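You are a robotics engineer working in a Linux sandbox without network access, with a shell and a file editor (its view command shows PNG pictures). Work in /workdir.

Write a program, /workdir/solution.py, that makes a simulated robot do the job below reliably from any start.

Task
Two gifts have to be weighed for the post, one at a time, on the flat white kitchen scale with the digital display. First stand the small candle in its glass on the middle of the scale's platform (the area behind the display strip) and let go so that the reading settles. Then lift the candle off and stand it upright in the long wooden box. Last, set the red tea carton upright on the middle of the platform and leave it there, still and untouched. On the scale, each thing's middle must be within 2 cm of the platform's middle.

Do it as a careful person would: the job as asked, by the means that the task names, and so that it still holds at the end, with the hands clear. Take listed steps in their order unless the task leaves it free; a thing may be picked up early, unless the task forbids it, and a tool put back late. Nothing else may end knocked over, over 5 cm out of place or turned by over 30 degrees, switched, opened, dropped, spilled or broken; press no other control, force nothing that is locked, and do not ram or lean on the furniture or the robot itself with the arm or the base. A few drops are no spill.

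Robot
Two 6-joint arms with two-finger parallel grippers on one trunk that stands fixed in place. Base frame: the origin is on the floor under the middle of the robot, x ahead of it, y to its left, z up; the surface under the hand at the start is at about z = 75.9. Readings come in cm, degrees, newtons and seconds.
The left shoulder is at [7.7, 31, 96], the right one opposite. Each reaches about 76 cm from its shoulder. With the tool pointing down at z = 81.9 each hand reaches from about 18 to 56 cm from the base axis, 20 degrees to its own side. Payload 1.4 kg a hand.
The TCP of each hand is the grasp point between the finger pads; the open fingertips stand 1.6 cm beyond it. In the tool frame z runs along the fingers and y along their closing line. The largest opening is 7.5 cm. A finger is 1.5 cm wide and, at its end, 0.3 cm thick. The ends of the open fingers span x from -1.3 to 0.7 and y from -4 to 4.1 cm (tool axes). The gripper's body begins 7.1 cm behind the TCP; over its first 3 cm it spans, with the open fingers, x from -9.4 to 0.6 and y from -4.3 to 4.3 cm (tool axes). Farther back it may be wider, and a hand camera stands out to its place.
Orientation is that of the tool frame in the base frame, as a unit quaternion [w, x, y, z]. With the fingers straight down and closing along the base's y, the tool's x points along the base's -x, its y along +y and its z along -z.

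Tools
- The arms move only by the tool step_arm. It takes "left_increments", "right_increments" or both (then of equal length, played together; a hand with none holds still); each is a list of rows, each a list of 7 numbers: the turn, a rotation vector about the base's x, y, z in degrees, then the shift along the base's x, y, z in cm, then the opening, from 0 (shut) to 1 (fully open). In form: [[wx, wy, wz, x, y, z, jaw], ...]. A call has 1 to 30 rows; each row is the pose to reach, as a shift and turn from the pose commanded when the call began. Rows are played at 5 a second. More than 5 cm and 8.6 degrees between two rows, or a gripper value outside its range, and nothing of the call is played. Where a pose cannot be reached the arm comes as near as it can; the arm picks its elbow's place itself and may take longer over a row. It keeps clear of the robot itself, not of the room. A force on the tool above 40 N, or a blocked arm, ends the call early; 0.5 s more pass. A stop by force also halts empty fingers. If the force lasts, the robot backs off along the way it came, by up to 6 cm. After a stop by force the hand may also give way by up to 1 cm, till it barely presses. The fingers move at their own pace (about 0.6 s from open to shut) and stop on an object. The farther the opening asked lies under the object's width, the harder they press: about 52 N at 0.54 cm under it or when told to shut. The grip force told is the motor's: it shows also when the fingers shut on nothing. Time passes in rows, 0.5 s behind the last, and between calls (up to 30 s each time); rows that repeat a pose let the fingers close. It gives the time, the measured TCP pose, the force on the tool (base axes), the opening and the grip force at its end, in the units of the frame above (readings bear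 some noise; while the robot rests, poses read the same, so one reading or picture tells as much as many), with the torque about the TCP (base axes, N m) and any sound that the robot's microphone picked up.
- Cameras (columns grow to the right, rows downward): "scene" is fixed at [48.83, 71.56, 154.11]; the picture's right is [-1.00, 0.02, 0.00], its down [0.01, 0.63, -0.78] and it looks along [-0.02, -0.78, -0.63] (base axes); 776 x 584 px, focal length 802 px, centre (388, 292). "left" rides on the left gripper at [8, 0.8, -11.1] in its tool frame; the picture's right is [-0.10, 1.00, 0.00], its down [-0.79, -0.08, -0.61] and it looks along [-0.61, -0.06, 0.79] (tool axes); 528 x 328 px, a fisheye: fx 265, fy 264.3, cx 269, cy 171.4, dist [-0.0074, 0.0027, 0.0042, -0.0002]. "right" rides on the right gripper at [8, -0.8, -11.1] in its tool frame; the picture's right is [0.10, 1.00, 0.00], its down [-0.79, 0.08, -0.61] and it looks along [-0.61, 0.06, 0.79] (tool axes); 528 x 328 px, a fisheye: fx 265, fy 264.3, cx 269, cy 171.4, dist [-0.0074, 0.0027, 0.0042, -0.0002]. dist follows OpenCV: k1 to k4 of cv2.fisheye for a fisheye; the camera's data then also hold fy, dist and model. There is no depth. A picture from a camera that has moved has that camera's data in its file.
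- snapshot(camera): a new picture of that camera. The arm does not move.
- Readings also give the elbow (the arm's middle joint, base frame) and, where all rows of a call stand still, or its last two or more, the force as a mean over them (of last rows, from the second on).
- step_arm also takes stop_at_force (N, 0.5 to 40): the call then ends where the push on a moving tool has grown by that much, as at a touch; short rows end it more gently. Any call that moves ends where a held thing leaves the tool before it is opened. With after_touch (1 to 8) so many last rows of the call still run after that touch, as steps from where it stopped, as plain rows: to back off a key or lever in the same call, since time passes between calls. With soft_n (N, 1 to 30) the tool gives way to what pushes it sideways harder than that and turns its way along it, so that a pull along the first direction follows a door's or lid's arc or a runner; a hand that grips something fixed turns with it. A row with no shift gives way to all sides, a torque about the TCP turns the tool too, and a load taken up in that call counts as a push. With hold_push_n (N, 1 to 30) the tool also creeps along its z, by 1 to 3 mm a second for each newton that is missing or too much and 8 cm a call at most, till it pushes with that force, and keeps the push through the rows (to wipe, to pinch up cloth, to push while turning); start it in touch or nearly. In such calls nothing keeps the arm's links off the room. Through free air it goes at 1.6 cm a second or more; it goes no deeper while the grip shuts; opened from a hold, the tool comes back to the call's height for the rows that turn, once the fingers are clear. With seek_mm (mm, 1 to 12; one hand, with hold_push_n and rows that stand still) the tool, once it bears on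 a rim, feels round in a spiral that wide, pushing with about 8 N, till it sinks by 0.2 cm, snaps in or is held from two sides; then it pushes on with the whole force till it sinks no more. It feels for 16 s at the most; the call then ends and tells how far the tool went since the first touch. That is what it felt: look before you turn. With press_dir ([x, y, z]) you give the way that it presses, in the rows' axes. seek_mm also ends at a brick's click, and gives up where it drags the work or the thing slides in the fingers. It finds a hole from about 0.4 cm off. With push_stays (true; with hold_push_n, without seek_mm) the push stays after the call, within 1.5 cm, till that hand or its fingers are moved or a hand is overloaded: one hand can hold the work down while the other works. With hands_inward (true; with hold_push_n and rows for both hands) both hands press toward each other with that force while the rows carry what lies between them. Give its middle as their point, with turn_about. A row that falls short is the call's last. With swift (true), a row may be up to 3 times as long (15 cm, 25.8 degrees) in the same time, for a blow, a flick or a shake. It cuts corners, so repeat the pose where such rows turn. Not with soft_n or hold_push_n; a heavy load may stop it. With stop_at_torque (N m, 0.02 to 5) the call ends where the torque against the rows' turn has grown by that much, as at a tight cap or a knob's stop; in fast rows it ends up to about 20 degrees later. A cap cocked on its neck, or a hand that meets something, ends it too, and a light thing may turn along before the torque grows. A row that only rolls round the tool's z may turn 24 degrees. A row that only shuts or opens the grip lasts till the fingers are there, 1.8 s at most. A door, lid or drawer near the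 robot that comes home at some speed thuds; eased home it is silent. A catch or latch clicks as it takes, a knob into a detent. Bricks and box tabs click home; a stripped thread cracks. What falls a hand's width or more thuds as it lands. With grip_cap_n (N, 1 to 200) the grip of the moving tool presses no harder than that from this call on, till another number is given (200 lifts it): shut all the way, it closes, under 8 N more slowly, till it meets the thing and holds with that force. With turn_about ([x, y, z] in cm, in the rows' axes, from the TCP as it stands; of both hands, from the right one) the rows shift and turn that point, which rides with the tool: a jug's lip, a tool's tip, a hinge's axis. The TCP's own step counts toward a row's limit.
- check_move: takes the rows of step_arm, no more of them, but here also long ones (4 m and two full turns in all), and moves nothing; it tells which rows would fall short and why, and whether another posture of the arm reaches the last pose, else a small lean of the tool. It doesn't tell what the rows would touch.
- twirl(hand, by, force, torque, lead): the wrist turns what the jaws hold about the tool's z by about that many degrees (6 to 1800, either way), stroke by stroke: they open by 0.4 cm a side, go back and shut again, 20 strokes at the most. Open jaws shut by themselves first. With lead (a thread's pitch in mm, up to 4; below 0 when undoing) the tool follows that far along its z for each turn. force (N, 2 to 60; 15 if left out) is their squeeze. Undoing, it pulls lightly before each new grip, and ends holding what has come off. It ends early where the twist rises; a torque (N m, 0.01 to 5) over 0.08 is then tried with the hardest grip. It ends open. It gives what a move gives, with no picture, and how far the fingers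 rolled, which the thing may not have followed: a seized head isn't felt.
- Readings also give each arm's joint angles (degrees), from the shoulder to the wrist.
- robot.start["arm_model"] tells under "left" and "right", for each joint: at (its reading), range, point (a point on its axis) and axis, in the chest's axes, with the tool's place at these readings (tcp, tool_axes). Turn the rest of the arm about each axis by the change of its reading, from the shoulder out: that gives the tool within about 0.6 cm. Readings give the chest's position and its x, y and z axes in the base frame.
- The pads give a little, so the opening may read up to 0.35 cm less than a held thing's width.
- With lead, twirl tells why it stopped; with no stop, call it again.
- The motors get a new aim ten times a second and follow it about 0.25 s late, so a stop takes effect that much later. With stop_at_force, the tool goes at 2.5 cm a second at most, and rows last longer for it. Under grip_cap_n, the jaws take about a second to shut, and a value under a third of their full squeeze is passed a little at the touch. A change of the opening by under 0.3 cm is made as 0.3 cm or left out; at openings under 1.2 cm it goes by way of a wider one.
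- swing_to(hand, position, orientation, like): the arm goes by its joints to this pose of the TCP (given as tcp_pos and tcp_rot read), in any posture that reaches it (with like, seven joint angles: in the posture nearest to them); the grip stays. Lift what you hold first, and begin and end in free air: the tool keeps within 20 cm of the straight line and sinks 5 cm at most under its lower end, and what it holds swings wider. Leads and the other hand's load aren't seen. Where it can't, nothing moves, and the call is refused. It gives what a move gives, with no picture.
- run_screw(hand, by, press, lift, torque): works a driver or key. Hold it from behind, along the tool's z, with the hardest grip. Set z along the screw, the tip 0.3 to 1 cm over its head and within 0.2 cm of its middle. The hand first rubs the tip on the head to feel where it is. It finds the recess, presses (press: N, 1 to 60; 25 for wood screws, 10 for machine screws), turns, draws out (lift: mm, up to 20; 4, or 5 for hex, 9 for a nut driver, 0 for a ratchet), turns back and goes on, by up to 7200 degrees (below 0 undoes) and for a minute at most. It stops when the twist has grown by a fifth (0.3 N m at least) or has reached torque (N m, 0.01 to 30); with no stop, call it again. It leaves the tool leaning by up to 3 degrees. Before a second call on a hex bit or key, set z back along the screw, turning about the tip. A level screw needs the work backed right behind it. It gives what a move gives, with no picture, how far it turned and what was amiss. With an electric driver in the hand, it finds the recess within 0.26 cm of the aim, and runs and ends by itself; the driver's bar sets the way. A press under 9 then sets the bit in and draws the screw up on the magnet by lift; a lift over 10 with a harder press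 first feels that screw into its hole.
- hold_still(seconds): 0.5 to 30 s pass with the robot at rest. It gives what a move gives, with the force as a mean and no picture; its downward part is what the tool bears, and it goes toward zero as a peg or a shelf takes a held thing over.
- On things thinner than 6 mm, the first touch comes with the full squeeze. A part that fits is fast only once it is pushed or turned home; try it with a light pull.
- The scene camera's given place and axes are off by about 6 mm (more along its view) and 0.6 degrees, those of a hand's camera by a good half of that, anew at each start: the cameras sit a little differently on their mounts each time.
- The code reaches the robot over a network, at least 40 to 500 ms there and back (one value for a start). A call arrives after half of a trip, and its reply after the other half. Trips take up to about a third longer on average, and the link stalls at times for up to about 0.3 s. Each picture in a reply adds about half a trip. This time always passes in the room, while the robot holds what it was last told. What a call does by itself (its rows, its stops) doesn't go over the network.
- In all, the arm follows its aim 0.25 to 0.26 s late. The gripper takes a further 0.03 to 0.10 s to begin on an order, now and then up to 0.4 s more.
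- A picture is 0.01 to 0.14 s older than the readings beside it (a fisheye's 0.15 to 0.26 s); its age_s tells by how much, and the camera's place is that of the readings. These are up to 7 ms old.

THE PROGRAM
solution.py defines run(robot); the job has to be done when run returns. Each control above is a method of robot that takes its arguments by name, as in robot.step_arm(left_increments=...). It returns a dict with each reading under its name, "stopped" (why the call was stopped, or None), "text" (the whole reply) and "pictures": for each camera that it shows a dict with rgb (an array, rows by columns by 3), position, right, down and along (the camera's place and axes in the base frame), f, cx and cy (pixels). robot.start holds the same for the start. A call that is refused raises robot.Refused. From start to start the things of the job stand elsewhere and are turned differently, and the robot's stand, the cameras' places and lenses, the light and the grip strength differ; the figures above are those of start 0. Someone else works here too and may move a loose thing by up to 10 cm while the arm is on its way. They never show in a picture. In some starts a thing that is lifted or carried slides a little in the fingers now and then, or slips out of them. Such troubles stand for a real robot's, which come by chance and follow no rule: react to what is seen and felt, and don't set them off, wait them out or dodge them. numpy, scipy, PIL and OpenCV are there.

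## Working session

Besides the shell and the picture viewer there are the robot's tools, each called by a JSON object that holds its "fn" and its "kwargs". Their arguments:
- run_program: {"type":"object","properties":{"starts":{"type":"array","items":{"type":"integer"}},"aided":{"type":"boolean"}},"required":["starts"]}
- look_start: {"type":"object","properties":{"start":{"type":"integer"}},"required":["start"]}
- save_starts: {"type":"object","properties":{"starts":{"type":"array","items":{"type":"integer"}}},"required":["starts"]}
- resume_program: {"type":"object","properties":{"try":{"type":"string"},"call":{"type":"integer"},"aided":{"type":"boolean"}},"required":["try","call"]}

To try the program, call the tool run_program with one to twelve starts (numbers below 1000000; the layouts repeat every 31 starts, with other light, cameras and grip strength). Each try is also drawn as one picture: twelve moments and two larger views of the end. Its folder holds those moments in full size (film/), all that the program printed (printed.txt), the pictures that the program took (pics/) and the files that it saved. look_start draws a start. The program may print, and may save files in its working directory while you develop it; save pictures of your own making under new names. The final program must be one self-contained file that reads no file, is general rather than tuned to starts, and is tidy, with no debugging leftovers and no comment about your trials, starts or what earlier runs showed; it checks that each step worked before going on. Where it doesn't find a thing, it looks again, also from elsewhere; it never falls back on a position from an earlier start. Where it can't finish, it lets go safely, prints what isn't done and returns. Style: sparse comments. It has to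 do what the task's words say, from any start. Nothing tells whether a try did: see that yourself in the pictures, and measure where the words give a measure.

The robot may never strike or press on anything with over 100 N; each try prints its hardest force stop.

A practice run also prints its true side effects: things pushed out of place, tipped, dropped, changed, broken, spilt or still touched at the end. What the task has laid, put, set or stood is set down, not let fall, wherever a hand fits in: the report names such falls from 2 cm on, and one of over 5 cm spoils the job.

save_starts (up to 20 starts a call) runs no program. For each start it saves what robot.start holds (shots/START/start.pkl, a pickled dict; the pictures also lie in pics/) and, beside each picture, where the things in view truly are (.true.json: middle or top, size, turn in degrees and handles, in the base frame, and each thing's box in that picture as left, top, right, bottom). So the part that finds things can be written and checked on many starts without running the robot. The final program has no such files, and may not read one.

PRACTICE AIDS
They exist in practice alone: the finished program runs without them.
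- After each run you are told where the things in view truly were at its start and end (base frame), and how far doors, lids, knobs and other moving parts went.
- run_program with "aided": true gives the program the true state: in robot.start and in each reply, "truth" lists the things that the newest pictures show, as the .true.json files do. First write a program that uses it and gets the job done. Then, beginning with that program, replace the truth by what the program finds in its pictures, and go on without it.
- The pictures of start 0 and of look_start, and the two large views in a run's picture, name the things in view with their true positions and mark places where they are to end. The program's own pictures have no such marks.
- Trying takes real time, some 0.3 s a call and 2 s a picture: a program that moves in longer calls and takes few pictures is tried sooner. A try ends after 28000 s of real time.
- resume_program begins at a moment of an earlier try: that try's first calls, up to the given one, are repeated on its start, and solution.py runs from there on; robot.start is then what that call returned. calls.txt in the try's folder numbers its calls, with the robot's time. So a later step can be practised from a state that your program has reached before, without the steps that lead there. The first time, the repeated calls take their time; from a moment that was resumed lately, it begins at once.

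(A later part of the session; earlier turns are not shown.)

```bash
cd /workdir; cat src/a_geometry.py dev/dims.py src/b_shapes.py src/c_camera.py src/d_kin.py
```

```text
"""Weigh the candle, stand it in the wooden box, then leave the tea carton on the scale.

Lengths are in cm and angles in degrees, in the robot's base frame. Things are found by fitting
their outlines to the pictures; the same fits calibrate the cameras and the arms' joints.
"""
import copy
import itertools
from contextlib import suppress
from dataclasses import dataclass

import cv2
import numpy as np
from scipy.spatial.transform import Rotation

TABLE = 76.0
UP = np.array([0.0, 0.0, 1.0])
SIDES = {"left": 1, "right": -1}
FULL_OPENING = 7.5


class Setback(Exception):
    """The present attempt has gone wrong and has to be made again."""


class NoWay(Setback):
    """Nothing can be planned from what is known now."""


# ---------------------------------------------------------------- geometry

def length(v):
    return np.sqrt(np.sum(np.square(v), axis=-1))


def unit(v):
    v = np.asarray(v, float)
    return v / (length(v)[..., None] + 1e-12)


def turn(rotvec):
    return cv2.Rodrigues(np.radians(np.asarray(rotvec, float)))[0]


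def turn_between(start, end):
    return Rotation.from_matrix(end @ start.T).as_rotvec(degrees=True)


def about_z(angle):
    c, s = np.cos(np.radians(angle)), np.sin(np.radians(angle))
    return np.array([[c, -s, 0], [s, c, 0], [0, 0, 1]])


def bearing(v):
    return float(np.degrees(np.arctan2(v[1], v[0])))


def wrap(angle, period=360):
    return (angle + period / 2) % period - period / 2


def square_grid(reach, step):
    ticks = np.arange(-(reach // step), reach // step + 1) * step
    return np.array(list(itertools.product(ticks, ticks)))


@dataclass
class Pose:
    pos: np.ndarray
    rot: np.ndarray

    def __matmul__(self, other):
        return Pose(self.pos + self.rot @ other.pos, self.rot @ other.rot)

    def inverse(self):
        return Pose(-self.pos @ self.rot, self.rot.T)

    def place(self, points):
        return np.asarray(points, float) @ self.rot.T + self.pos

    def local(self, points):
        return (np.asarray(points, float) - self.pos) @ self.rot

    def shifted(self, by):
        return Pose(self.pos + by, self.rot)

    def at_height(self, z):
        return self.shifted(UP * (z - self.pos[2]))

    def toward(self, other, share):
        return Pose(self.pos + share * (other.pos - self.pos),
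                    turn(share * turn_between(self.rot, other.rot)) @ self.rot)


def upright(x, y, z, yaw=0.0):
    return Pose(np.array([x, y, z], float), about_z(yaw))


def tool_pose(pos, yaw, pitch):
    """Fingers raised by pitch from straight down, toward the bearing yaw; closing line level."""
    return Pose(np.array(pos, float), about_z(yaw) @ turn([0, 180 - pitch, 0]))


@dataclass(frozen=True)
class Block:
    """An upright solid with rounded corners, in its thing's frame."""
    half_x: float
    half_y: float
    corner: float
    low: float
    high: float
    x: float = 0.0
    y: float = 0.0

    def least_half(self):
        return min(self.half_x, self.half_y)

    def beside(self, p):
        """Level distance from the block's sides, below 0 inside them."""
        dx = np.abs(p[..., 0] - self.x) - self.half_x + self.corner
        dy = np.abs(p[..., 1] - self.y) - self.half_y + self.corner
        return np.hypot(np.maximum(dx, 0), np.maximum(dy, 0)) + np.minimum(np.maximum(dx, dy), 0) - self.corner

    def distance(self, p):
        side, over = self.beside(p), np.maximum(p[..., 2] - self.high, self.low - p[..., 2])
        return np.hypot(np.maximum(side, 0), np.maximum(over, 0)) + np.minimum(np.maximum(side, over), 0)

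    def crossed(self, points, eye):
        """Whether the line from each point to the eye passes through the block."""
        middle = np.array([self.x, self.y, (self.low + self.high) / 2])
        half = np.array([self.half_x, self.half_y, (self.high - self.low) / 2])
        ray = eye - points + 1e-9
        a, b = (middle - half - points) / ray, (middle + half - points) / ray
        enter, leave = np.maximum(np.minimum(a, b).max(1), 0), np.minimum(np.maximum(a, b).min(1), 1)
        within = enter[:, None] + np.outer(leave - enter, np.linspace(0, 1, 7))
        return (enter < leave) & (self.beside(points[:, None] + within[..., None] * ray[:, None]).min(1) < 0.01)


def drum(radius, low, high):
    return Block(radius, radius, radius, low, high)


D=dict(sz=1.588,sx=8.524,sy=11.058,sr=2.202,dy=-8.621,dw=2.983,dh=1.149,oz=0.628,ox=21.300,oy=14.233,bx=12.833,by=6.856,bz=9.033,t0x=6.799,t0y=3.125,t1x=6.714,t1y=3.041,t1z=4.211,t2x=6.355,t2y=2.534,t2z=7.918,w0r=3.047,w1r=3.161,w0=0.214,w1=4.118,cr=1.995,c0=6.733,c1=8.318,lr=3.692,l0=0.100,l1=3.032,h0r=6.176,h0=15.148,h1r=4.380,h1=25.865,nx=5.715,ny=1.503,nz=13.519,f0=-0.059,f1=-0.022,f2=0.052,gz=1.560,g0=0.330,g1=0.330,g2=0.660,g3=1.659)
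# ---------------------------------------------------------------- what the things look like
# An outline has one row per edge point: place, direction, a point on its inner side, and the
# Lab colour direction in which the inner side differs from the outer (zeros: any).

ANY = (0, 0, 0)
WHITER = (1.0, 0, -0.7)
DARKER = (-1.0, 0, 0)
LIGHTER = (1.0, 0, 0)
GREENER = (-0.5, -1.0, 0.7)
REDDER = (0, 1.0, 0)
YELLOWER = (0, 0.2, 1.0)
WAXIER = (0, 0.8, 1.5)
BLUER = (0.2, -0.8, -1.2)


def edge_rows(points, directions, inside, tint):
    rows = np.empty((len(points), 12))
    rows[:, :3], rows[:, 3:6], rows[:, 6:9], rows[:, 9:] = points, unit(directions), inside, tint
    return rows


def placed_rows(pose, rows):
    return np.c_[pose.place(rows[:, :3]), rows[:, 3:6] @ pose.rot.T, pose.place(rows[:, 6:9]), rows[:, 9:]]


def line(a, b, inside, tint, step=0.8):
    a, b = np.array(a, float), np.array(b, float)
    count = max(2, round(length(b - a) / step))
    return edge_rows(a + np.outer((np.arange(count) + 0.5) / count, b - a), b - a, inside, tint)


def arc(centre, rx, ry, start, end, count, inside, tint):
    a = np.radians(start + (end - start) * (np.arange(count) + 0.5) / count)
    return edge_rows(np.c_[rx * np.cos(a), ry * np.sin(a), 0 * a] + centre,
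                     np.c_[-rx * np.sin(a), ry * np.cos(a), 0 * a], inside, tint)


def panel(centre, half_x, half_y, corner, tint, step=0.8):
    parts = []
    for k in range(4):
        rot = about_z(90 * k)
        out, wide = (half_x, half_y) if k % 2 == 0 else (half_y, half_x)
        parts.append(line(centre + rot @ [out, corner - wide, 0], centre + rot @ [out, wide - corner, 0],
                          centre, tint, step))
        if corner:
            parts.append(arc(centre + rot @ [out - corner, wide - corner, 0], corner, corner,
                             90 * k, 90 * k + 90, 4, centre, tint))
    return np.vstack(parts)


def prism(eye, rings, tint, near_top=ANY, far_top=ANY, foot=(None, None), step=0.8):
    """Edges in view of a stack of rectangles, each (half length, half width, height)."""
    v = np.array([[[x, y, z], [-x, y, z], [-x, -y, z], [x, -y, z]] for x, y, z in rings])
    normals = np.cross(np.roll(v, -1, 1)[:-1] - v[:-1], v[1:] - v[:-1])
    facing = np.sum(normals * (eye - v[:-1]), -1) > 0
    middle = v.mean((0, 1))
    parts = []
    for i in range(4):
        j = (i + 1) % 4
        if facing[0, i]:
            parts.append(line(v[0, i], v[0, j], v[1].mean(0), foot[i % 2] or tint, step))
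        if facing[-1, i]:
            parts.append(line(v[-1, i], v[-1, j], (v[-2, i] + v[-2, j]) / 2, near_top, step))
        elif eye[2] > v[-1, 0, 2]:
            parts.append(line(v[-1, i], v[-1, j], middle, far_top, step))
        for k in range(len(v) - 1):
            if facing[k, i] != facing[k, i - 1]:
                parts.append(line(v[k, i], v[k + 1, i], middle, tint, step))
            if k and facing[k, i] != facing[k - 1, i]:
                parts.append(line(v[k, i], v[k, j], middle, tint, step))
    return np.vstack(parts) if parts else np.empty((0, 12))


def cone(eye, low, high, tint, crease=None, count=10):
    """Silhouette of a round solid between two rings, each (radius, height)."""
    (r0, z0), (r1, z1) = low, high
    radius_at_eye = r0 + (r1 - r0) * (eye[2] - z0) / (z1 - z0)
    half = np.degrees(np.arccos(np.clip(radius_at_eye / (length(eye[:2]) + 1e-6), -0.97, 0.97)))
    near = bearing(eye)
    middle = UP * (z0 + z1) / 2
    parts = [arc(UP * z0, r0, r0, near - half, near + half, count, middle, tint)]
    if eye[2] > z1:
        parts.append(arc(UP * z1, r1, r1, near + half, near + 360 - half, count, middle, tint))
    if eye[2] <= z1 or crease:
        inside, side_tint = (middle, tint) if eye[2] <= z1 else (UP * z1, crease)
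        parts.append(arc(UP * z1, r1, r1, near - half, near + half, count, inside, side_tint))
    for angle in (near - half, near + half):
        out = about_z(angle)[:, 0]
        parts.append(line(out * r0 + UP * z0, out * r1 + UP * z1, middle, tint, 5 / count))
    return np.vstack(parts)


SCALE_HEIGHT = 1.8
PLATFORM_MIDDLE = (0, 1.8, SCALE_HEIGHT)
BOX_FLOOR, BOX_HEIGHT, BOX_INSIDE = 0.7, 9.0, (12.3, 6.3)
TRAY_HEIGHT, TRAY_AXES = 0.8, (21.3, 14.2)
CANDLE_RADIUS, CANDLE_HEIGHT = 3.5, 6.6
CARTON_WIDTH, CARTON_HEIGHT = 6.6, 7.8
SCALE_FACE = np.vstack([panel(UP * D['sz'], D['sx'], D['sy'], D['sr'], WHITER),
                        panel(np.array([0, D['dy'], 1.8]), D['dw'], D['dh'], 0, GREENER, 0.6),
                        arc([5.5, -8.6, 2.0], 0.95, 0.95, 0, 360, 12, [5.5, -8.6, 2.0], DARKER)])
TRAY_EDGE = arc(UP * D['oz'], D['ox'], D['oy'], 0, 360, 64, UP * 0.7, BLUER)


def box_outline(eye):
    return prism(eye, [(D['bx'], D['by'], 0), (D['bx'], D['by'], D['bz'])], YELLOWER, far_top=YELLOWER, step=1.0)


def carton_outline(eye):
    return prism(eye, [(D['t0x'], D['t0y'], 0), (D['t1x'], D['t1y'], D['t1z']), (D['t2x'], D['t2y'], D['t2z'])], REDDER, near_top=REDDER,
                 foot=(REDDER, ANY), step=0.6)


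def candle_outline(eye):
    return cone(eye, (D['w0r'], D['w0']), (D['w1r'], D['w1']), WAXIER, crease=LIGHTER, count=12)


def shaker_outline(eye):
    return cone(eye, (D['cr'], D['c0']), (D['cr'], D['c1']), DARKER, count=8)


def lamp_outline(eye):
    return np.vstack([cone(eye, (D['lr'], D['l0']), (0.6, D['l1']), WAXIER),
                      cone(eye, (D['h0r'], D['h0']), (D['h1r'], D['h1']), WHITER, count=6)])


def napkins_outline(eye):
    parts = [prism(eye, [(D['nx'], D['ny'], 0.6), (D['nx'], D['ny'], D['nz'])], ANY)]
    if abs(eye[1]) > 4:
        y = np.sign(eye[1]) * 2.3
        plate = [(-4.9, y, 0.2), (-3.4, y, 8.6), (-2, y, 10), (2, y, 10), (3.4, y, 8.6), (4.9, y, 0.2)]
        parts += [line(a, b, (0, y, 5), ANY) for a, b in zip(plate, plate[1:])]
    return np.vstack(parts)


def finger_outline(opening):
    """The fingers' silhouette in their own camera, from the pad's far edge over the tip to the back."""
    knots = np.array([(-2.8, D['f0'], -1.9), (-0.75, D['f1'], 1.2), (0.35, D['f2'], D['gz']), (0.35, D['g0'], D['gz']),
                      (0.65, D['g1'], 0.1), (0.65, D['g2'], -1.65), (0.65, D['g3'], -4.0)]) + [0, opening / 2, 0]
    parts = []
    for points in (knots, knots * [1, -1, 1]):
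        inside = points[3] - [0, 0, 2.5] + np.sign(points[3, 1]) * np.array([0, 0.1, 0])
        parts += [line(a, b, inside, DARKER, length(b - a) / 6) for a, b in zip(points, points[1:])]
    return np.vstack(parts)


@dataclass(frozen=True)
class Kind:
    outline: object
    blocks: tuple
    period: int = 0
    least_fit: float = 0.35
    least_evidence: float = 0.2
    misfit: float = 0.06
    colour: str = ""
    colour_at: tuple = (0, 0, 0)
    colour_spread: tuple = (1.5, 1.5, 1.5)


BOX_WALLS = tuple(Block(13, 0.35, 0, 0, BOX_HEIGHT, y=y) for y in (-6.65, 6.65)) + \
    tuple(Block(0.35, 7, 0, 0, BOX_HEIGHT, x=x) for x in (-12.65, 12.65))
BOX_HULL = Block(13, 7, 0, 0, BOX_HEIGHT)
FINGERS = Kind(finger_outline, (), least_fit=0.6, misfit=0.02)
SHAKER = Kind(shaker_outline, (drum(2.4, 0, 8.5),), least_fit=0.4, least_evidence=0.3, misfit=0.15,
              colour="black", colour_at=(0, 0, 7.7), colour_spread=(1, 1, 0.3))
KINDS = {
    "scale": Kind(lambda eye: SCALE_FACE, (Block(8.5, 11, 2, 0, SCALE_HEIGHT),), 360,
                  colour="white", colour_at=(0, 0, SCALE_HEIGHT), colour_spread=(5, 5, 0)),
    "box": Kind(box_outline, BOX_WALLS + (Block(13, 7, 0, 0, BOX_FLOOR),), 180, least_fit=0.4, misfit=0.08,
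                colour="wood", colour_at=(0, 0, 5), colour_spread=(4, 4, 3)),
    "carton": Kind(carton_outline, (Block(7, 3.3, 0, 0, CARTON_HEIGHT),), 180, least_fit=0.4, misfit=0.08,
                   colour="red", colour_at=(0, 0, 3), colour_spread=(3, 3, 2)),
    "tray": Kind(lambda eye: TRAY_EDGE, (Block(*TRAY_AXES, 14, 0, TRAY_HEIGHT),), 180, least_evidence=0.12, misfit=0.1),
    "lamp": Kind(lamp_outline, (drum(6, 15, 26), drum(0.6, 0, 16), drum(4, 0, 2.5)), least_fit=0.3, misfit=0.25,
                 colour="white", colour_at=(0, 0, 21), colour_spread=(3, 3, 3)),
    "shaker": SHAKER,
    "second shaker": SHAKER,
    "napkins": Kind(napkins_outline, (Block(5.9, 1.7, 0.7, 0, 13.9), Block(5, 2.4, 0, 0, 10)), 180, misfit=0.25,
                    colour="white", colour_at=(0, 0, 8), colour_spread=(1, 1, 4)),
    "candle": Kind(candle_outline, (drum(CANDLE_RADIUS, 0, CANDLE_HEIGHT),), least_fit=0.3, least_evidence=0.25,
                   misfit=0.05, colour="wax", colour_at=(0, 0, 2.5)),
}
SUPPORTS = (("tray", TRAY_AXES, 2, TRAY_HEIGHT), ("scale", (8.5, 11), 20, SCALE_HEIGHT), ("box", BOX_INSIDE, 20, BOX_FLOOR))


def may_overlap(one, other):
    """Whether one of two things may stand on the other."""
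    flat = {one, other} & {"tray", "scale", "box"}
    gifts = {one, other} & {"candle", "carton"}
    return len(flat) == 1 and ("tray" in flat or bool(gifts))


# ---------------------------------------------------------------- pictures

def sample(image, uv):
    flat = np.asarray(uv, np.float32).reshape(-1, 2)
    padded = np.vstack([flat, np.zeros((512 - len(flat) % 512, 2), np.float32)]).reshape(-1, 512, 2)
    values = cv2.remap(image, padded, None, cv2.INTER_LINEAR, borderMode=cv2.BORDER_CONSTANT)
    return values.reshape(-1, *image.shape[2:])[:len(flat)].reshape(*np.shape(uv)[:-1], *image.shape[2:])


class View:
    """A picture, the camera's pose, and which of its pixels the robot leaves free."""

    def __init__(self, name, picture):
        self.name = name
        self.rgb = np.asarray(picture["rgb"], np.uint8)
        self.lab = cv2.cvtColor(self.rgb.astype(np.float32) / 255, cv2.COLOR_RGB2Lab)
        u, _, vt = np.linalg.svd(np.c_[picture["right"], picture["down"], picture["along"]])
        self.given = self.pose = Pose(np.array(picture["position"], float), u @ vt)
        self.focal = np.array([picture["f"], picture.get("fy", picture["f"])])
        self.centre = np.array([picture["cx"], picture["cy"]]) - 0.5
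        self.lens = np.r_[picture["dist"][::-1], 1] if picture.get("model") == "fisheye" else None
        self.free = np.zeros(self.rgb.shape[:2], np.uint8)
        self.free[3:-3, 3:-3] = 1
        if self.lens is not None:
            rows, cols = np.indices(self.free.shape)
            self.free[np.hypot(cols - self.centre[0], rows - self.centre[1]) > 0.98 * self.focal[0]] = 0
        self.cache = {}

    def posed(self, pose):
        other = copy.copy(self)
        other.pose = pose
        return other

    def project(self, points):
        q = self.pose.local(points)
        if self.lens is None:
            return q[..., :2] / np.maximum(q[..., 2:], 1e-2) * self.focal + self.centre
        off_axis = length(q[..., :2]) + 1e-9
        angle = np.arctan2(off_axis, q[..., 2])
        bent = angle * np.polyval(self.lens, np.minimum(angle, 1.5) ** 2)
        return q[..., :2] * (bent / off_axis)[..., None] * self.focal + self.centre

    def slopes(self, points):
        """Pixels per cm along each base axis: points by 2 by 3."""
        uv = self.project(points)
        return np.stack([(self.project(points + 0.01 * e) - uv) / 0.01 for e in np.eye(3)], -1)

    def pixels_per_cm(self, point):
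        return self.focal[0] / length(point - self.pose.pos)

    def cover(self, mask, corners, margin=0):
        """Clear the pixels of a convex solid."""
        corners = corners[self.pose.local(corners)[:, 2] > 0.5]
        if len(corners) > 2:
            hull = cv2.convexHull(np.clip(self.project(corners), -4000, 4000).round().astype(np.int32))
            cv2.fillConvexPoly(mask, hull, 0)
            if margin:
                cv2.polylines(mask, [hull], True, 0, 2 * margin)

    def edges(self, rows):
        """Pixels and outward normals of an outline."""
        uv = self.project(rows[:, :3])
        along = unit(self.project(rows[:, :3] + 0.05 * rows[:, 3:6]) - uv)
        normal = np.c_[-along[:, 1], along[:, 0]]
        normal[np.sum(normal * (uv - self.project(rows[:, 6:9])), -1) < 0] *= -1
        return uv, normal

    def contrast(self, uv, normal, tint, blur):
        """Height of the colour step across each edge point, in Lab units."""
        blur = float(np.clip(2 ** (round(2 * np.log2(blur)) / 2), 1, 11))
        if blur not in self.cache:
            soft = cv2.GaussianBlur(self.lab, (0, 0), blur) * (blur * 2.5 / 8)
            self.cache[blur] = cv2.Sobel(soft, -1, 1, 0), cv2.Sobel(soft, -1, 0, 1)
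        gx, gy = (sample(g, uv) for g in self.cache[blur])
        nx, ny = normal[..., :1].astype(np.float32), normal[..., 1:].astype(np.float32)
        across, along = gx * nx + gy * ny, gy * nx - gx * ny
        tint = tint.astype(np.float32)
        signed = -np.sum(across * tint, -1) - np.abs(np.sum(along * tint, -1))
        return np.maximum(np.where(tint.any(-1), signed, length(across) - length(along)), 0)

    def colour(self, name):
        """Mask of the pixels that may have this colour."""
        if name not in self.cache:
            light, a, b = cv2.split(cv2.GaussianBlur(self.lab, (0, 0), 1.5))
            chroma, hue = np.hypot(a, b), np.degrees(np.arctan2(b, a))
            self.cache[name] = {
                "white": (light > 45) & (chroma < 22),
                "wood": (chroma > 20) & (hue > 50) & (hue < 108),
                "red": (chroma > 25) & (hue > 10) & (hue < 52),
                "wax": (light > 30) & (chroma > 7) & (chroma < 55) & (hue > 40) & (hue < 115),
                "black": light < 50,
            }[name].astype(np.float32)
        return self.cache[name]


def sureness(contrast):
    return contrast / (contrast + 6)


# ---------------------------------------------------------------- the arms' build

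class Chain:
    """Kinematics of one arm, from the robot's own arm model."""

    def __init__(self, start, side):
        model = start["arm_model"][side]
        chest = Pose(np.array(start["chest position"], float), np.array(start["chest axes"], float).T)
        self.joints = [i for i, axis in enumerate(model["axis"]) if any(axis)]
        self.at = np.array(model["at"])[self.joints]
        self.low, self.high = np.array(model["range"])[self.joints].T
        self.axes = unit(np.array(model["axis"])[self.joints] @ chest.rot.T)
        self.points = chest.place(np.array(model["point"])[self.joints])
        u, _, vt = np.linalg.svd(np.array(model["tool_axes"]).T)
        self.tool = chest @ Pose(np.array(model["tcp"], float), u @ vt)

        tool, _, p = self.frames([0, 0, 90, 0, 90, 0])
        self.base = np.array([*p[0, :2], p[1, 2]])
        self.sign = np.sign(self.axes[0, 2])
        self.shoulder_out, self.upper_arm = p[1, 0] - p[0, 0], p[2, 2] - p[1, 2]
        forearm = (p[3] - p[2])[::2]
        self.forearm, self.forearm_bend = length(forearm), np.radians(bearing(forearm))
        self.wrist_link = p[4, 0] - p[3, 0]
        self.wrist = tool.local(p[3] + [self.wrist_link, 0, 0])

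    def frames(self, q):
        """Tool pose, joint axes and a point on each axis."""
        moved = Pose(np.zeros(3), np.eye(3))
        axes, points = [], []
        for axis, point, angle in zip(self.axes, self.points, q - self.at):
            axes.append(moved.rot @ axis)
            points.append(moved.place(point))
            rot = turn(axis * angle)
            moved = moved @ Pose(point - rot @ point, rot)
        return moved @ self.tool, np.array(axes), np.array(points)

    def forward(self, q):
        return self.frames(q)[0]

    def inverse(self, pose):
        """Joint angles with the elbow up."""
        wrist = pose.place(self.wrist) - self.base
        azimuth = np.arctan2(wrist[1], wrist[0])
        out = np.array([np.cos(azimuth), np.sin(azimuth), 0])
        across = np.array([-out[1], out[0], 0])
        x, _, z = pose.rot.T
        dip = np.arctan2(z @ out, z[2]) % (2 * np.pi)
        r = wrist @ out - self.shoulder_out - self.wrist_link * np.sin(dip)
        h = wrist[2] - self.wrist_link * np.cos(dip)
        a, b = self.upper_arm, self.forearm
        elbow = np.arccos(np.clip((r * r + h * h - a * a - b * b) / (2 * a * b), -1, 1))
        shoulder = np.arctan2(r, h) - np.arctan2(b * np.sin(elbow), a + b * np.cos(elbow))
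        elbow += self.forearm_bend
        unrolled = np.cos(dip) * out - np.sin(dip) * UP
        roll = np.arctan2(-unrolled @ pose.rot[:, 1], unrolled @ x)
        swing = np.arcsin(np.clip(z @ across, -1, 1))
        q = [self.sign * azimuth, shoulder, elbow, dip - shoulder - elbow,
             np.pi / 2 - self.sign * swing, self.sign * roll]
        return np.degrees(q)

    def room(self, q):
        """Degrees left to the nearest joint limit."""
        return min((q - self.low).min(), (self.high - q).min())

    def slack(self, q):
        """Reach left before the elbow is straight."""
        bend = max(np.radians(q[2]) - self.forearm_bend, 0)
        return (self.upper_arm + self.forearm) * (1 - np.cos(bend / 2))

    def within_limits(self, q):
        """The nearest joint angles in range, with the elbow short of straight."""
        too_straight = max(np.degrees(self.forearm_bend) + 6 - q[2], 0)
        return np.clip(q + too_straight * np.array([0, -0.5, 1, -0.5, 0, 0]), self.low + 0.3, self.high - 0.3)

    def can_follow(self, path):
        return all(self.room(q) > 1 and self.slack(q) > 0.15 for q in path)


# A finger by slices along the tool's z: (z, x of its far edge, thickness there, thickness at its back).
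FINGER = np.array([(1.6, -0.7, 0.3, 0.3), (0, -1.9, 0.5, 0.5), (-2, -3.6, 0.9, 1.0), (-3.5, -5.4, 1.1, 1.6),
                   (-4.6, -7.5, 1.3, 2.0), (-5.1, -9.4, 1.5, 2.3), (-6.3, -9.4, 1.5, 2.5)])
FINGER_BACK = 0.65


def finger_slice(z, opening, sign):
    far, thin, thick = (np.interp(-z, -FINGER[:, 0], FINGER[:, k]) for k in (1, 2, 3))
    return np.array([(x, sign * (opening / 2 + y), z)
                     for x, y in ((FINGER_BACK, 0), (far, 0), (FINGER_BACK, thick), (far, thin))])


def hand_solids(opening):
    """Corners of the hand's convex parts, in the tool frame."""
    solids = [np.vstack([finger_slice(z, opening, sign) for z in pair])
              for sign in (-1, 1) for pair in zip(FINGER[:, 0], FINGER[1:, 0])]
    wide = max(4.4, opening / 2 + 2.5)
    solids += [np.array(list(itertools.product((x0, x1), (-y, y), (z0, z1)))) for x0, x1, y, z0, z1 in
               ((-9.4, 0.65, wide, -7.0, -6.2), (-9.4, 0.65, 4.4, -8.5, -7), (-7.3, -1.5, 2.9, -24, -7),
                (-13.5, -7, 3.6, -20.5, -13), (-2, 8, 0.8, -12.5, -10.8), (7.1, 10.1, 1.8, -13.4, -10.4))]
    return solids


def hand_balls(opening):
    """The hand as balls (x, y, z, radius) in the tool frame."""
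    balls = []
    for z, sign in itertools.product(np.linspace(1.6, -6.3, 11), (-1, 1)):
        corners = finger_slice(z, opening, sign)
        for back, far in (corners[:2], corners[2:]):
            balls += [(*point, 0) for point in np.linspace(back, far, 2 + int(-far[0] / 2))]
    balls += itertools.product((0.6, -4.4, -9.4), np.linspace(-4.3, 4.3, 7), (-6.2, -8), [0])
    balls += [(-4.4, 0, z, 2.9) for z in np.arange(-10, -19, -2.0)] + [(-10, 0, -16.6, 4.5)]
    balls += [(x, 0, -11.6, 1.0) for x in np.arange(-1, 8, 1.2)] + [(8.6, y, -11.9, 1.6) for y in (-0.6, 0.6)]
    return np.array(balls, float)
```

```bash
cd /workdir; cat src/e_world.py
```

```text
# ---------------------------------------------------------------- where everything is

SCENE_SPREAD = (0.5, 0.5, 0.5, 0.6, 0.6, 0.6)
MOUNT_SPREAD = (0.35, 0.35, 0.35, 0.35, 0.35, 0.35)
OFFSET_SPREAD = np.array([0.7, 2.2, 2.2, 2.2, 2.2, 2.2])
PLAY_SPREAD = np.array([0.1, 0.15, 0.2, 0.3, 0.3, 0.3])
STANDING_SPREAD = np.array([0.01, 0.01, 4, 0.8, 0.8, 0.03])
NUDGE_SPREAD = np.array([0, 0, 1, 0.2, 0.2, 0])
HELD_SPREAD = np.array([1, 5, 1, 0.4, 0.05, 0.4])
SLID_SPREAD = np.array([1, 8, 1, 1.2, 0.05, 1.2])
DRIFT_PER_MISFIT = np.array([0, 0, 10, 0.8, 0.8, 0])
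LINK_CORNERS = 4.5 * np.array(list(itertools.product((-1, 1), repeat=3)))
MOVED_AT_MOST = 13
TABLE_AREA = (np.array([55.0, 0.0]), 55)
CHANCE = 0.25
LANDMARKS = ("scale", "box", "carton", "tray")
TABLE_SET = ("lamp", "napkins", "shaker", "second shaker")


def nudged(pose, change):
    return Pose(pose.pos + change[3:], turn(change[:3]) @ pose.rot)


class Belief:
    """Jointly Gaussian errors, six to a name."""

    def __init__(self, names):
        self.slots = {name: np.arange(6 * i, 6 * i + 6) for i, name in enumerate(names)}
        self.mean = np.zeros(6 * len(names))
        self.cov = np.zeros((len(self.mean),) * 2)

    def loosen(self, name, spread, keep=1.0):
        i = self.slots[name]
        self.mean[i] *= keep
        self.cov[i] *= keep
        self.cov[:, i] *= keep
        self.cov[i, i] += np.square(spread)

    def reset(self, name, spread):
        self.loosen(name, spread, keep=0)

    def twists(self, pose_at, x, names):
        """How a pose turns and how its point at the origin shifts with each error."""
        here = pose_at(x)
        twists = np.zeros((6, len(x)))
        for i in np.concatenate([self.slots[name] for name in names]):
            there = pose_at(x + 1e-3 * (np.arange(len(x)) == i))
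            spin = (there.rot @ here.rot.T)[[2, 0, 1], [1, 2, 0]]
            twists[:, i] = 1e3 * np.r_[spin, there.pos - here.pos - np.cross(spin, here.pos)]
        return twists


@dataclass
class Trace:
    """A thing's outline as one picture should show it."""
    name: str
    rows: np.ndarray
    share: float
    twists: np.ndarray


class World:
    """The things' poses and the errors of cameras and joints, all estimated from pictures."""

    def __init__(self, arms):
        self.arms = arms
        self.things = {}
        self.holder = {}
        self.posture = {side: arm.q for side, arm in arms.items()}
        self.belief = Belief(["scene", *KINDS, *(name + " misfit" for name in (*KINDS, "fingers")),
                              *(side + part for side in arms for part in (" offsets", " play", " mount"))])
        self.forget_calibration()

    def forget_calibration(self):
        self.mount_known = set()
        self.belief.reset("scene", SCENE_SPREAD)
        for side in self.arms:
            self.belief.reset(side + " offsets", OFFSET_SPREAD)
            self.belief.reset(side + " play", PLAY_SPREAD)
            self.belief.reset(side + " mount", MOUNT_SPREAD)

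    def error(self, name, x=None):
        return (self.belief.mean if x is None else x)[self.belief.slots[name]]

    def play_kept(self, side, q):
        return np.exp(-length(q - self.posture[side]) / 60)

    def joint_error(self, side, q, x=None):
        return self.error(side + " offsets", x) + self.play_kept(side, q) * self.error(side + " play", x)

    def tool(self, side, q=None, x=None):
        """Where the tool truly is at these joint readings."""
        q = self.arms[side].q if q is None else q
        return self.arms[side].chain.forward(q + self.joint_error(side, q, x))

    def readings_for(self, side, pose):
        """Joint readings at which the tool truly has this pose; beyond reach, those of the straight arm."""
        chain = self.arms[side].chain
        q = chain.inverse(pose)
        return q - self.joint_error(side, q - self.error(side + " offsets")) if chain.slack(q) > 0.15 else q

    def grip(self, name, x=None):
        """A thing's pose in the frame of what carries it."""
        return nudged(self.things[name], self.error(name, x))

    def pose(self, name, x=None):
        return self.tool(self.holder[name], x=x) @ self.grip(name, x) if name in self.holder else self.grip(name, x)

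    def camera(self, view, x=None):
        if view.name == "scene":
            return nudged(view.given, self.error("scene", x))
        return self.tool(view.name, view.q, x) @ nudged(view.mount, self.error(view.name + " mount", x))

    def stand(self, name, pose, spread=STANDING_SPREAD):
        self.holder.pop(name, None)
        self.things[name] = upright(*pose.pos[:2], self.ground(name, pose.pos[:2]), bearing(pose.rot[:, 0]))
        self.belief.reset(name, spread)

    def attach(self, name, side):
        self.things[name] = self.tool(side).inverse() @ self.pose(name)
        self.holder[name] = side
        self.belief.reset(name, HELD_SPREAD)

    def ground(self, name, xy):
        """Height of what the named thing would stand on there."""
        height = np.full(np.shape(xy)[:-1], TABLE)
        for support, (half_x, half_y), power, top in SUPPORTS:
            if support in self.things and name not in ("tray", "scale", "box"):
                pose = self.pose(support)
                local = np.abs((xy - pose.pos[:2]) @ pose.rot[:2, :2]) / (half_x, half_y)
                height = np.where(np.sum(local ** power, -1) < 1, TABLE + top, height)
        return height

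    def tints(self, name, rows, feet):
        """The outline's colour steps for a thing at these places: in the box, wax is lighter than the wood."""
        if name == "candle" and "box" in self.things:
            inside = BOX_HULL.distance(self.pose("box").local(feet)) < 0
            return np.where(inside[..., None, None], LIGHTER, rows[:, 9:])
        return rows[:, 9:]

    def solids(self, without=()):
        return [(pose, block) for name in self.things if name not in without
                for pose in [self.pose(name)] for block in KINDS[name].blocks]

    # ------------------------------------------------------------ fitting outlines

    def view(self, camera, picture):
        """A fresh picture with the robot masked out."""
        view = View(camera, picture)
        if camera != "scene":
            arm = self.arms[camera]
            view.q, view.opening = arm.q, arm.opening
            view.mount = arm.chain.forward(arm.q).inverse() @ view.given
        view.pose = self.camera(view)
        for side, arm in self.arms.items():
            tool, _, joints = arm.chain.frames(arm.q + self.joint_error(side, arm.q))
            for corners in hand_solids(arm.opening)[:-3 if side == camera else None]:
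                view.cover(view.free, tool.place(corners), margin=5)
            if side != camera:
                for a, b in zip(joints, joints[1:5]):
                    view.cover(view.free, np.vstack([a + LINK_CORNERS, b + LINK_CORNERS]))
        return view

    def turn_to(self, view):
        """Let the joints' play change with the way that the arm has come for this picture."""
        if view.name != "scene":
            keep = self.play_kept(view.name, view.q)
            self.belief.loosen(view.name + " play", PLAY_SPREAD * np.sqrt(1 - keep ** 2), keep)
            self.posture[view.name] = view.q

    def unhidden(self, view, name, points):
        """Which points have a free line of sight to the camera."""
        free = sample(view.free, view.project(points)) > 0
        for pose, block in self.solids(without=[name]):
            if block.high > 2:
                free &= ~block.crossed(pose.local(points), pose.local(view.pose.pos))
        return free

    def outlined(self, view, name, x):
        pose = self.tool(view.name, view.q, x) if name == "fingers" else self.pose(name, x)
        return nudged(pose, self.error(name + " misfit", x))

    def trace(self, view, name, x):
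        view = view.posed(self.camera(view, x))
        pose = self.outlined(view, name, x)
        causes = ["scene"] if view.name == "scene" else [view.name + part for part in (" offsets", " play", " mount")]
        twists = -self.belief.twists(lambda y: self.camera(view, y), x, causes)
        carrier = view.name if name == "fingers" else self.holder.get(name)
        causes = [name + " misfit"] + [name] * (name != "fingers")
        causes += [carrier + " offsets", carrier + " play"] if carrier else []
        twists += self.belief.twists(lambda y: self.outlined(view, name, y), x, causes)
        if name == "fingers":
            return Trace(name, finger_outline(view.opening), 1.0, twists)
        rows = KINDS[name].outline(pose.local(view.pose.pos))
        rows[:, 9:] = self.tints(name, rows, pose.pos)
        shown = self.unhidden(view, name, pose.place(rows[:, :3]))
        return Trace(name, rows[shown], shown.sum() / max(len(rows), 1), twists)

    def projected(self, view, trace, x):
        """Pixels and normals of a trace, and the pixels' slopes against the errors."""
        view = view.posed(self.camera(view, x))
        rows = placed_rows(self.outlined(view, trace.name, x), trace.rows)
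        slopes = view.slopes(rows[:, :3])
        slopes = np.concatenate([np.cross(rows[:, None, :3], slopes), slopes], -1) @ trace.twists
        return (*view.edges(rows), slopes)

    def traces(self, view, names, x):
        return [trace for name in names for trace in [self.trace(view, name, x)] if len(trace.rows) >= 6]

    def rough_fit(self, view, traces):
        """Grid search along the ways in which the outlines are least certain, three at a time."""
        x = self.belief.mean.copy()
        values, vectors = np.linalg.eigh(self.belief.cov)
        root = vectors * np.sqrt(np.maximum(values, 0))
        tint = np.vstack([trace.rows[:, 9:] for trace in traces])
        modes = None
        for first, span in ((0, 2.8), (3, 2.8), (0, 0.7), (6, 2.8)):
            uv, normal, slopes = map(np.concatenate, zip(*(self.projected(view, t, x) for t in traces)))
            if modes is None:
                effects = slopes.reshape(-1, len(x)) @ root
                modes = root @ np.linalg.eigh(effects.T @ effects)[1][:, ::-1]
            ways = modes[:, first:first + 3]
            shifts = slopes @ ways
            reach = span * np.percentile(length(shifts.transpose(0, 2, 1)), 90, axis=0)
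            if reach.max() < 4:
                continue
            blur = max(2.0, reach.max() / 14)
            steps = np.array(list(itertools.product(*(np.linspace(-span, span, 2 * n + 1) if n else [0]
                                                      for n in (reach / blur / 1.6).round().astype(int)))))
            contrast = view.contrast(uv + np.einsum("nij,kj->kni", shifts, steps), normal, tint, blur)
            x += ways @ steps[np.argmax(sureness(contrast).sum(1) - 0.4 * np.sum(steps ** 2, 1))]
        return x

    def fine_fit(self, view, traces, x):
        """Pull the outlines onto the edges nearby; gives the errors and their covariance."""
        mean, cov = self.belief.mean, self.belief.cov
        for reach in (8, 6, 5, 4, 3, 2.5, 2):
            info, pull = np.zeros_like(cov), np.zeros_like(mean)
            for trace in traces:
                uv, normal, slopes = self.projected(view, trace, x)
                slopes = np.einsum("ni,nij->nj", normal, slopes)
                offsets = np.linspace(-reach, reach, 33)
                contrast = view.contrast(uv + offsets[:, None, None] * normal, normal, trace.rows[:, 9:], reach / 4)
                best = np.argmax(sureness(contrast) * np.exp(-0.5 * (offsets[:, None] / reach) ** 2), 0)
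                for _ in range(4):
                    near = np.clip(best + np.c_[[-1, 0, 1]], 0, 32)
                    best = np.take_along_axis(near, np.take_along_axis(contrast, near, 0).argmax(0)[None], 0)[0]
                weight = sureness(contrast[best, np.arange(len(best))]) ** 2 * (np.abs(best - 16) < 16)
                weight /= 1.5 * (1 + (3 * offsets[best] / reach) ** 2)
                info += slopes.T @ (slopes * weight[:, None])
                pull += slopes.T @ (weight * offsets[best])
            after = np.linalg.solve(np.eye(len(x)) + cov @ info, cov)
            x = mean + after @ (pull + info @ (x - mean))
        return x, (after + after.T) / 2

    def match(self, view, trace, x):
        """How well the picture bears out a trace, from 0 to 1."""
        uv, normal, _ = self.projected(view, trace, x)
        nearby = uv + np.linspace(-1.5, 1.5, 5)[:, None, None] * normal
        return float(sureness(view.contrast(nearby, normal, trace.rows[:, 9:], 1.4)).max(0).mean())

    def attempt(self, view, names, rough=True):
        """Fit the named things; gives the errors, their covariance and the things that the picture bears out."""
        self.turn_to(view)
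        for name in names:
            self.belief.reset(name + " misfit", np.repeat([4, 1], 3) * KINDS.get(name, FINGERS).misfit)
        while True:
            x, cov = self.belief.mean.copy(), self.belief.cov
            traces = self.traces(view, names, x)
            if traces and rough:
                x = self.rough_fit(view, traces)
                traces = self.traces(view, names, x)
            if traces:
                x, cov = self.fine_fit(view, traces, x)
            view.matches = {t.name: (self.match(view, t, x), t.share) for t in traces} #DEV
            names = [t.name for t in traces if self.match(view, t, x) >= KINDS.get(t.name, FINGERS).least_fit]
            if len(names) == len(traces):
                view.pose = self.camera(view, x)
                return x, cov, {t.name: t.share for t in traces}

    def fit(self, view, names=None, rough=True):
        """Learn from a picture; gives the share in view of each thing that it bears out."""
        if names is None and view.name not in ("scene", *self.mount_known) and self.fit(view, ["fingers"]):
            self.mount_known.add(view.name)
        self.belief.mean, self.belief.cov, seen = self.attempt(view, names or list(self.things), rough)
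        return seen

    # ------------------------------------------------------------ searching

    def scan(self, views, name, spots, yaws, blur_cm, hiding=False):
        """Evidence for upright poses at spots that lie close together: (evidence, x, y, yaw) each."""
        feet = np.c_[spots, self.ground(name, spots)]
        middle = feet.mean(0)
        scores = []
        for yaw in yaws:
            pose, evidence = upright(*middle, yaw), np.zeros(len(spots))
            for view in views:
                rows = KINDS[name].outline(pose.local(view.pose.pos))
                rows = placed_rows(pose, rows[::1 + len(rows) // 70])
                uv = view.project(rows[:, :3] + (feet - middle)[:, None])
                free = sample(view.free, uv) > 0
                if hiding:
                    free &= self.unhidden(view, name, rows[:, :3])
                blur = blur_cm * view.pixels_per_cm(middle)
                sure = sureness(view.contrast(uv, view.edges(rows)[1], self.tints(name, rows, feet), blur))
                evidence += np.sum((sure - CHANCE) * free, 1) / max(len(rows), 1)
            scores.append(np.c_[evidence, spots, np.full(len(spots), yaw)])
        return np.vstack(scores)

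    def polish(self, views, name, row, spacing):
        """The best pose near a scan's row."""
        yaws = row[3] + 7 * spacing * np.arange(-2, 3) if KINDS[name].period else [0]
        finer = self.scan(views, name, row[1:3] + square_grid(3, 1) * spacing, yaws, 0.8 * spacing, hiding=True)
        return finer[np.argmax(finer[:, 0])]

    def likely_spots(self, views, name, spots):
        """The spots that are in view, have the thing's colour and are not taken by another thing."""
        kind = KINDS[name]
        marks = np.c_[spots, self.ground(name, spots)] + kind.colour_at
        patch = marks[:, None] + np.vstack([np.eye(3), -np.eye(3)]) * kind.colour_spread
        likely = np.zeros(len(spots), bool)
        for view in views:
            mask = view.colour(kind.colour) if kind.colour else view.free
            likely |= sample(mask, view.project(patch)).mean(1) > 0.3
        for other in self.things:
            if other != name and other not in self.holder and not may_overlap(name, other):
                apart = KINDS[other].blocks[-1].beside(self.pose(other).local(marks))
                likely &= apart > kind.blocks[-1].least_half() - 1.5
        return spots[likely]

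    def search(self, views, name, centre, reach):
        """The best pose of a thing within reach of a point, as a scan's row."""
        kind = KINDS[name]
        step = 1.5 if kind.period else 0.8
        spots = square_grid(reach, step)
        spots = self.likely_spots(views, name, centre + spots[length(spots) <= reach])
        found = [np.zeros(4)]
        if len(spots):
            tiles = np.unique(spots // 12, axis=0, return_inverse=True)[1].ravel()
            yaws = np.arange(0, kind.period or 1, 10)
            scores = np.vstack([self.scan(views, name, spots[tiles == t], yaws, step / 2) for t in range(tiles.max() + 1)])
            while len(scores) and len(found) <= 8:
                best = scores[np.argmax(scores[:, 0])]
                scores = scores[(length(scores[:, 1:3] - best[1:3]) > 2 * step)
                                | (np.abs(wrap(scores[:, 3] - best[3], kind.period or 360)) > 25)]
                found.append(self.polish(views, name, self.polish(views, name, best, 0.4 * step), 0.15 * step))
        self.found = sorted(found, key=lambda row: -row[0]) #DEV
        return max(found, key=lambda row: row[0])

    def find(self, views, name, spread=STANDING_SPREAD):
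        """Search the whole table for a thing; the table set is looked for on its tray."""
        centre, reach = TABLE_AREA
        if name in TABLE_SET and "tray" in self.things:
            centre, reach = self.pose("tray").pos[:2], TRAY_AXES[0]
        evidence, x, y, yaw = self.search(views, name, centre, reach)
        note(f"find {name} in {[v.name for v in views]}", *self.found[:3]) #DEV
        if evidence >= KINDS[name].least_evidence:
            self.stand(name, upright(x, y, 0, yaw), spread)
        return evidence >= KINDS[name].least_evidence

    def survey(self, views):
        """Find everything afresh: large things first, to calibrate the cameras, then all in all pictures."""
        self.things.clear()
        for view in views:
            self.fit(view)
            for name in LANDMARKS:
                if name not in self.things and self.find([view], name, STANDING_SPREAD * (1, 1, 2, 5, 5, 1)):
                    if name not in self.fit(view, [name], rough=False):
                        del self.things[name]
        for view in views:
            self.attempt(view, list(self.things))
        self.things.clear()
        for name in KINDS:
            self.find(views, name)
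        self.forget_calibration()
        for view in views:
            self.fit(view)

    def in_view(self, views, name):
        return max(self.trace(view, name, self.belief.mean).share for view in views) > 0.5

    def follow(self, views, name):
        """Take a new place for a thing if the pictures speak more for it than for the old one."""
        pose = self.pose(name)
        staying = self.polish(views, name, np.r_[0, pose.pos[:2], bearing(pose.rot[:, 0])], 0.15)
        best = self.search(views, name, pose.pos[:2], MOVED_AT_MOST)
        if best[0] > max(staying[0] + 0.08, KINDS[name].least_evidence):
            note(f"MOVED {name}", staying, best) #DEV
            self.stand(name, upright(*best[1:3], 0, best[3]))

    def update(self, views, watched):
        """Follow things that have been moved, then learn from the pictures; gives each one's share in view."""
        for name in self.things:
            self.belief.loosen(name, KINDS[name].misfit * DRIFT_PER_MISFIT)
        confirmed = {name for view in views for name in self.attempt(view, list(self.things))[2]}
        for name in list(self.things):
            if name not in self.holder and (name in watched or name not in confirmed and self.in_view(views, name)):
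                self.follow(views, name)
        seen = {}
        for view in views:
            for name, share in self.fit(view).items():
                seen[name] = max(share, seen.get(name, 0))
        return seen
```

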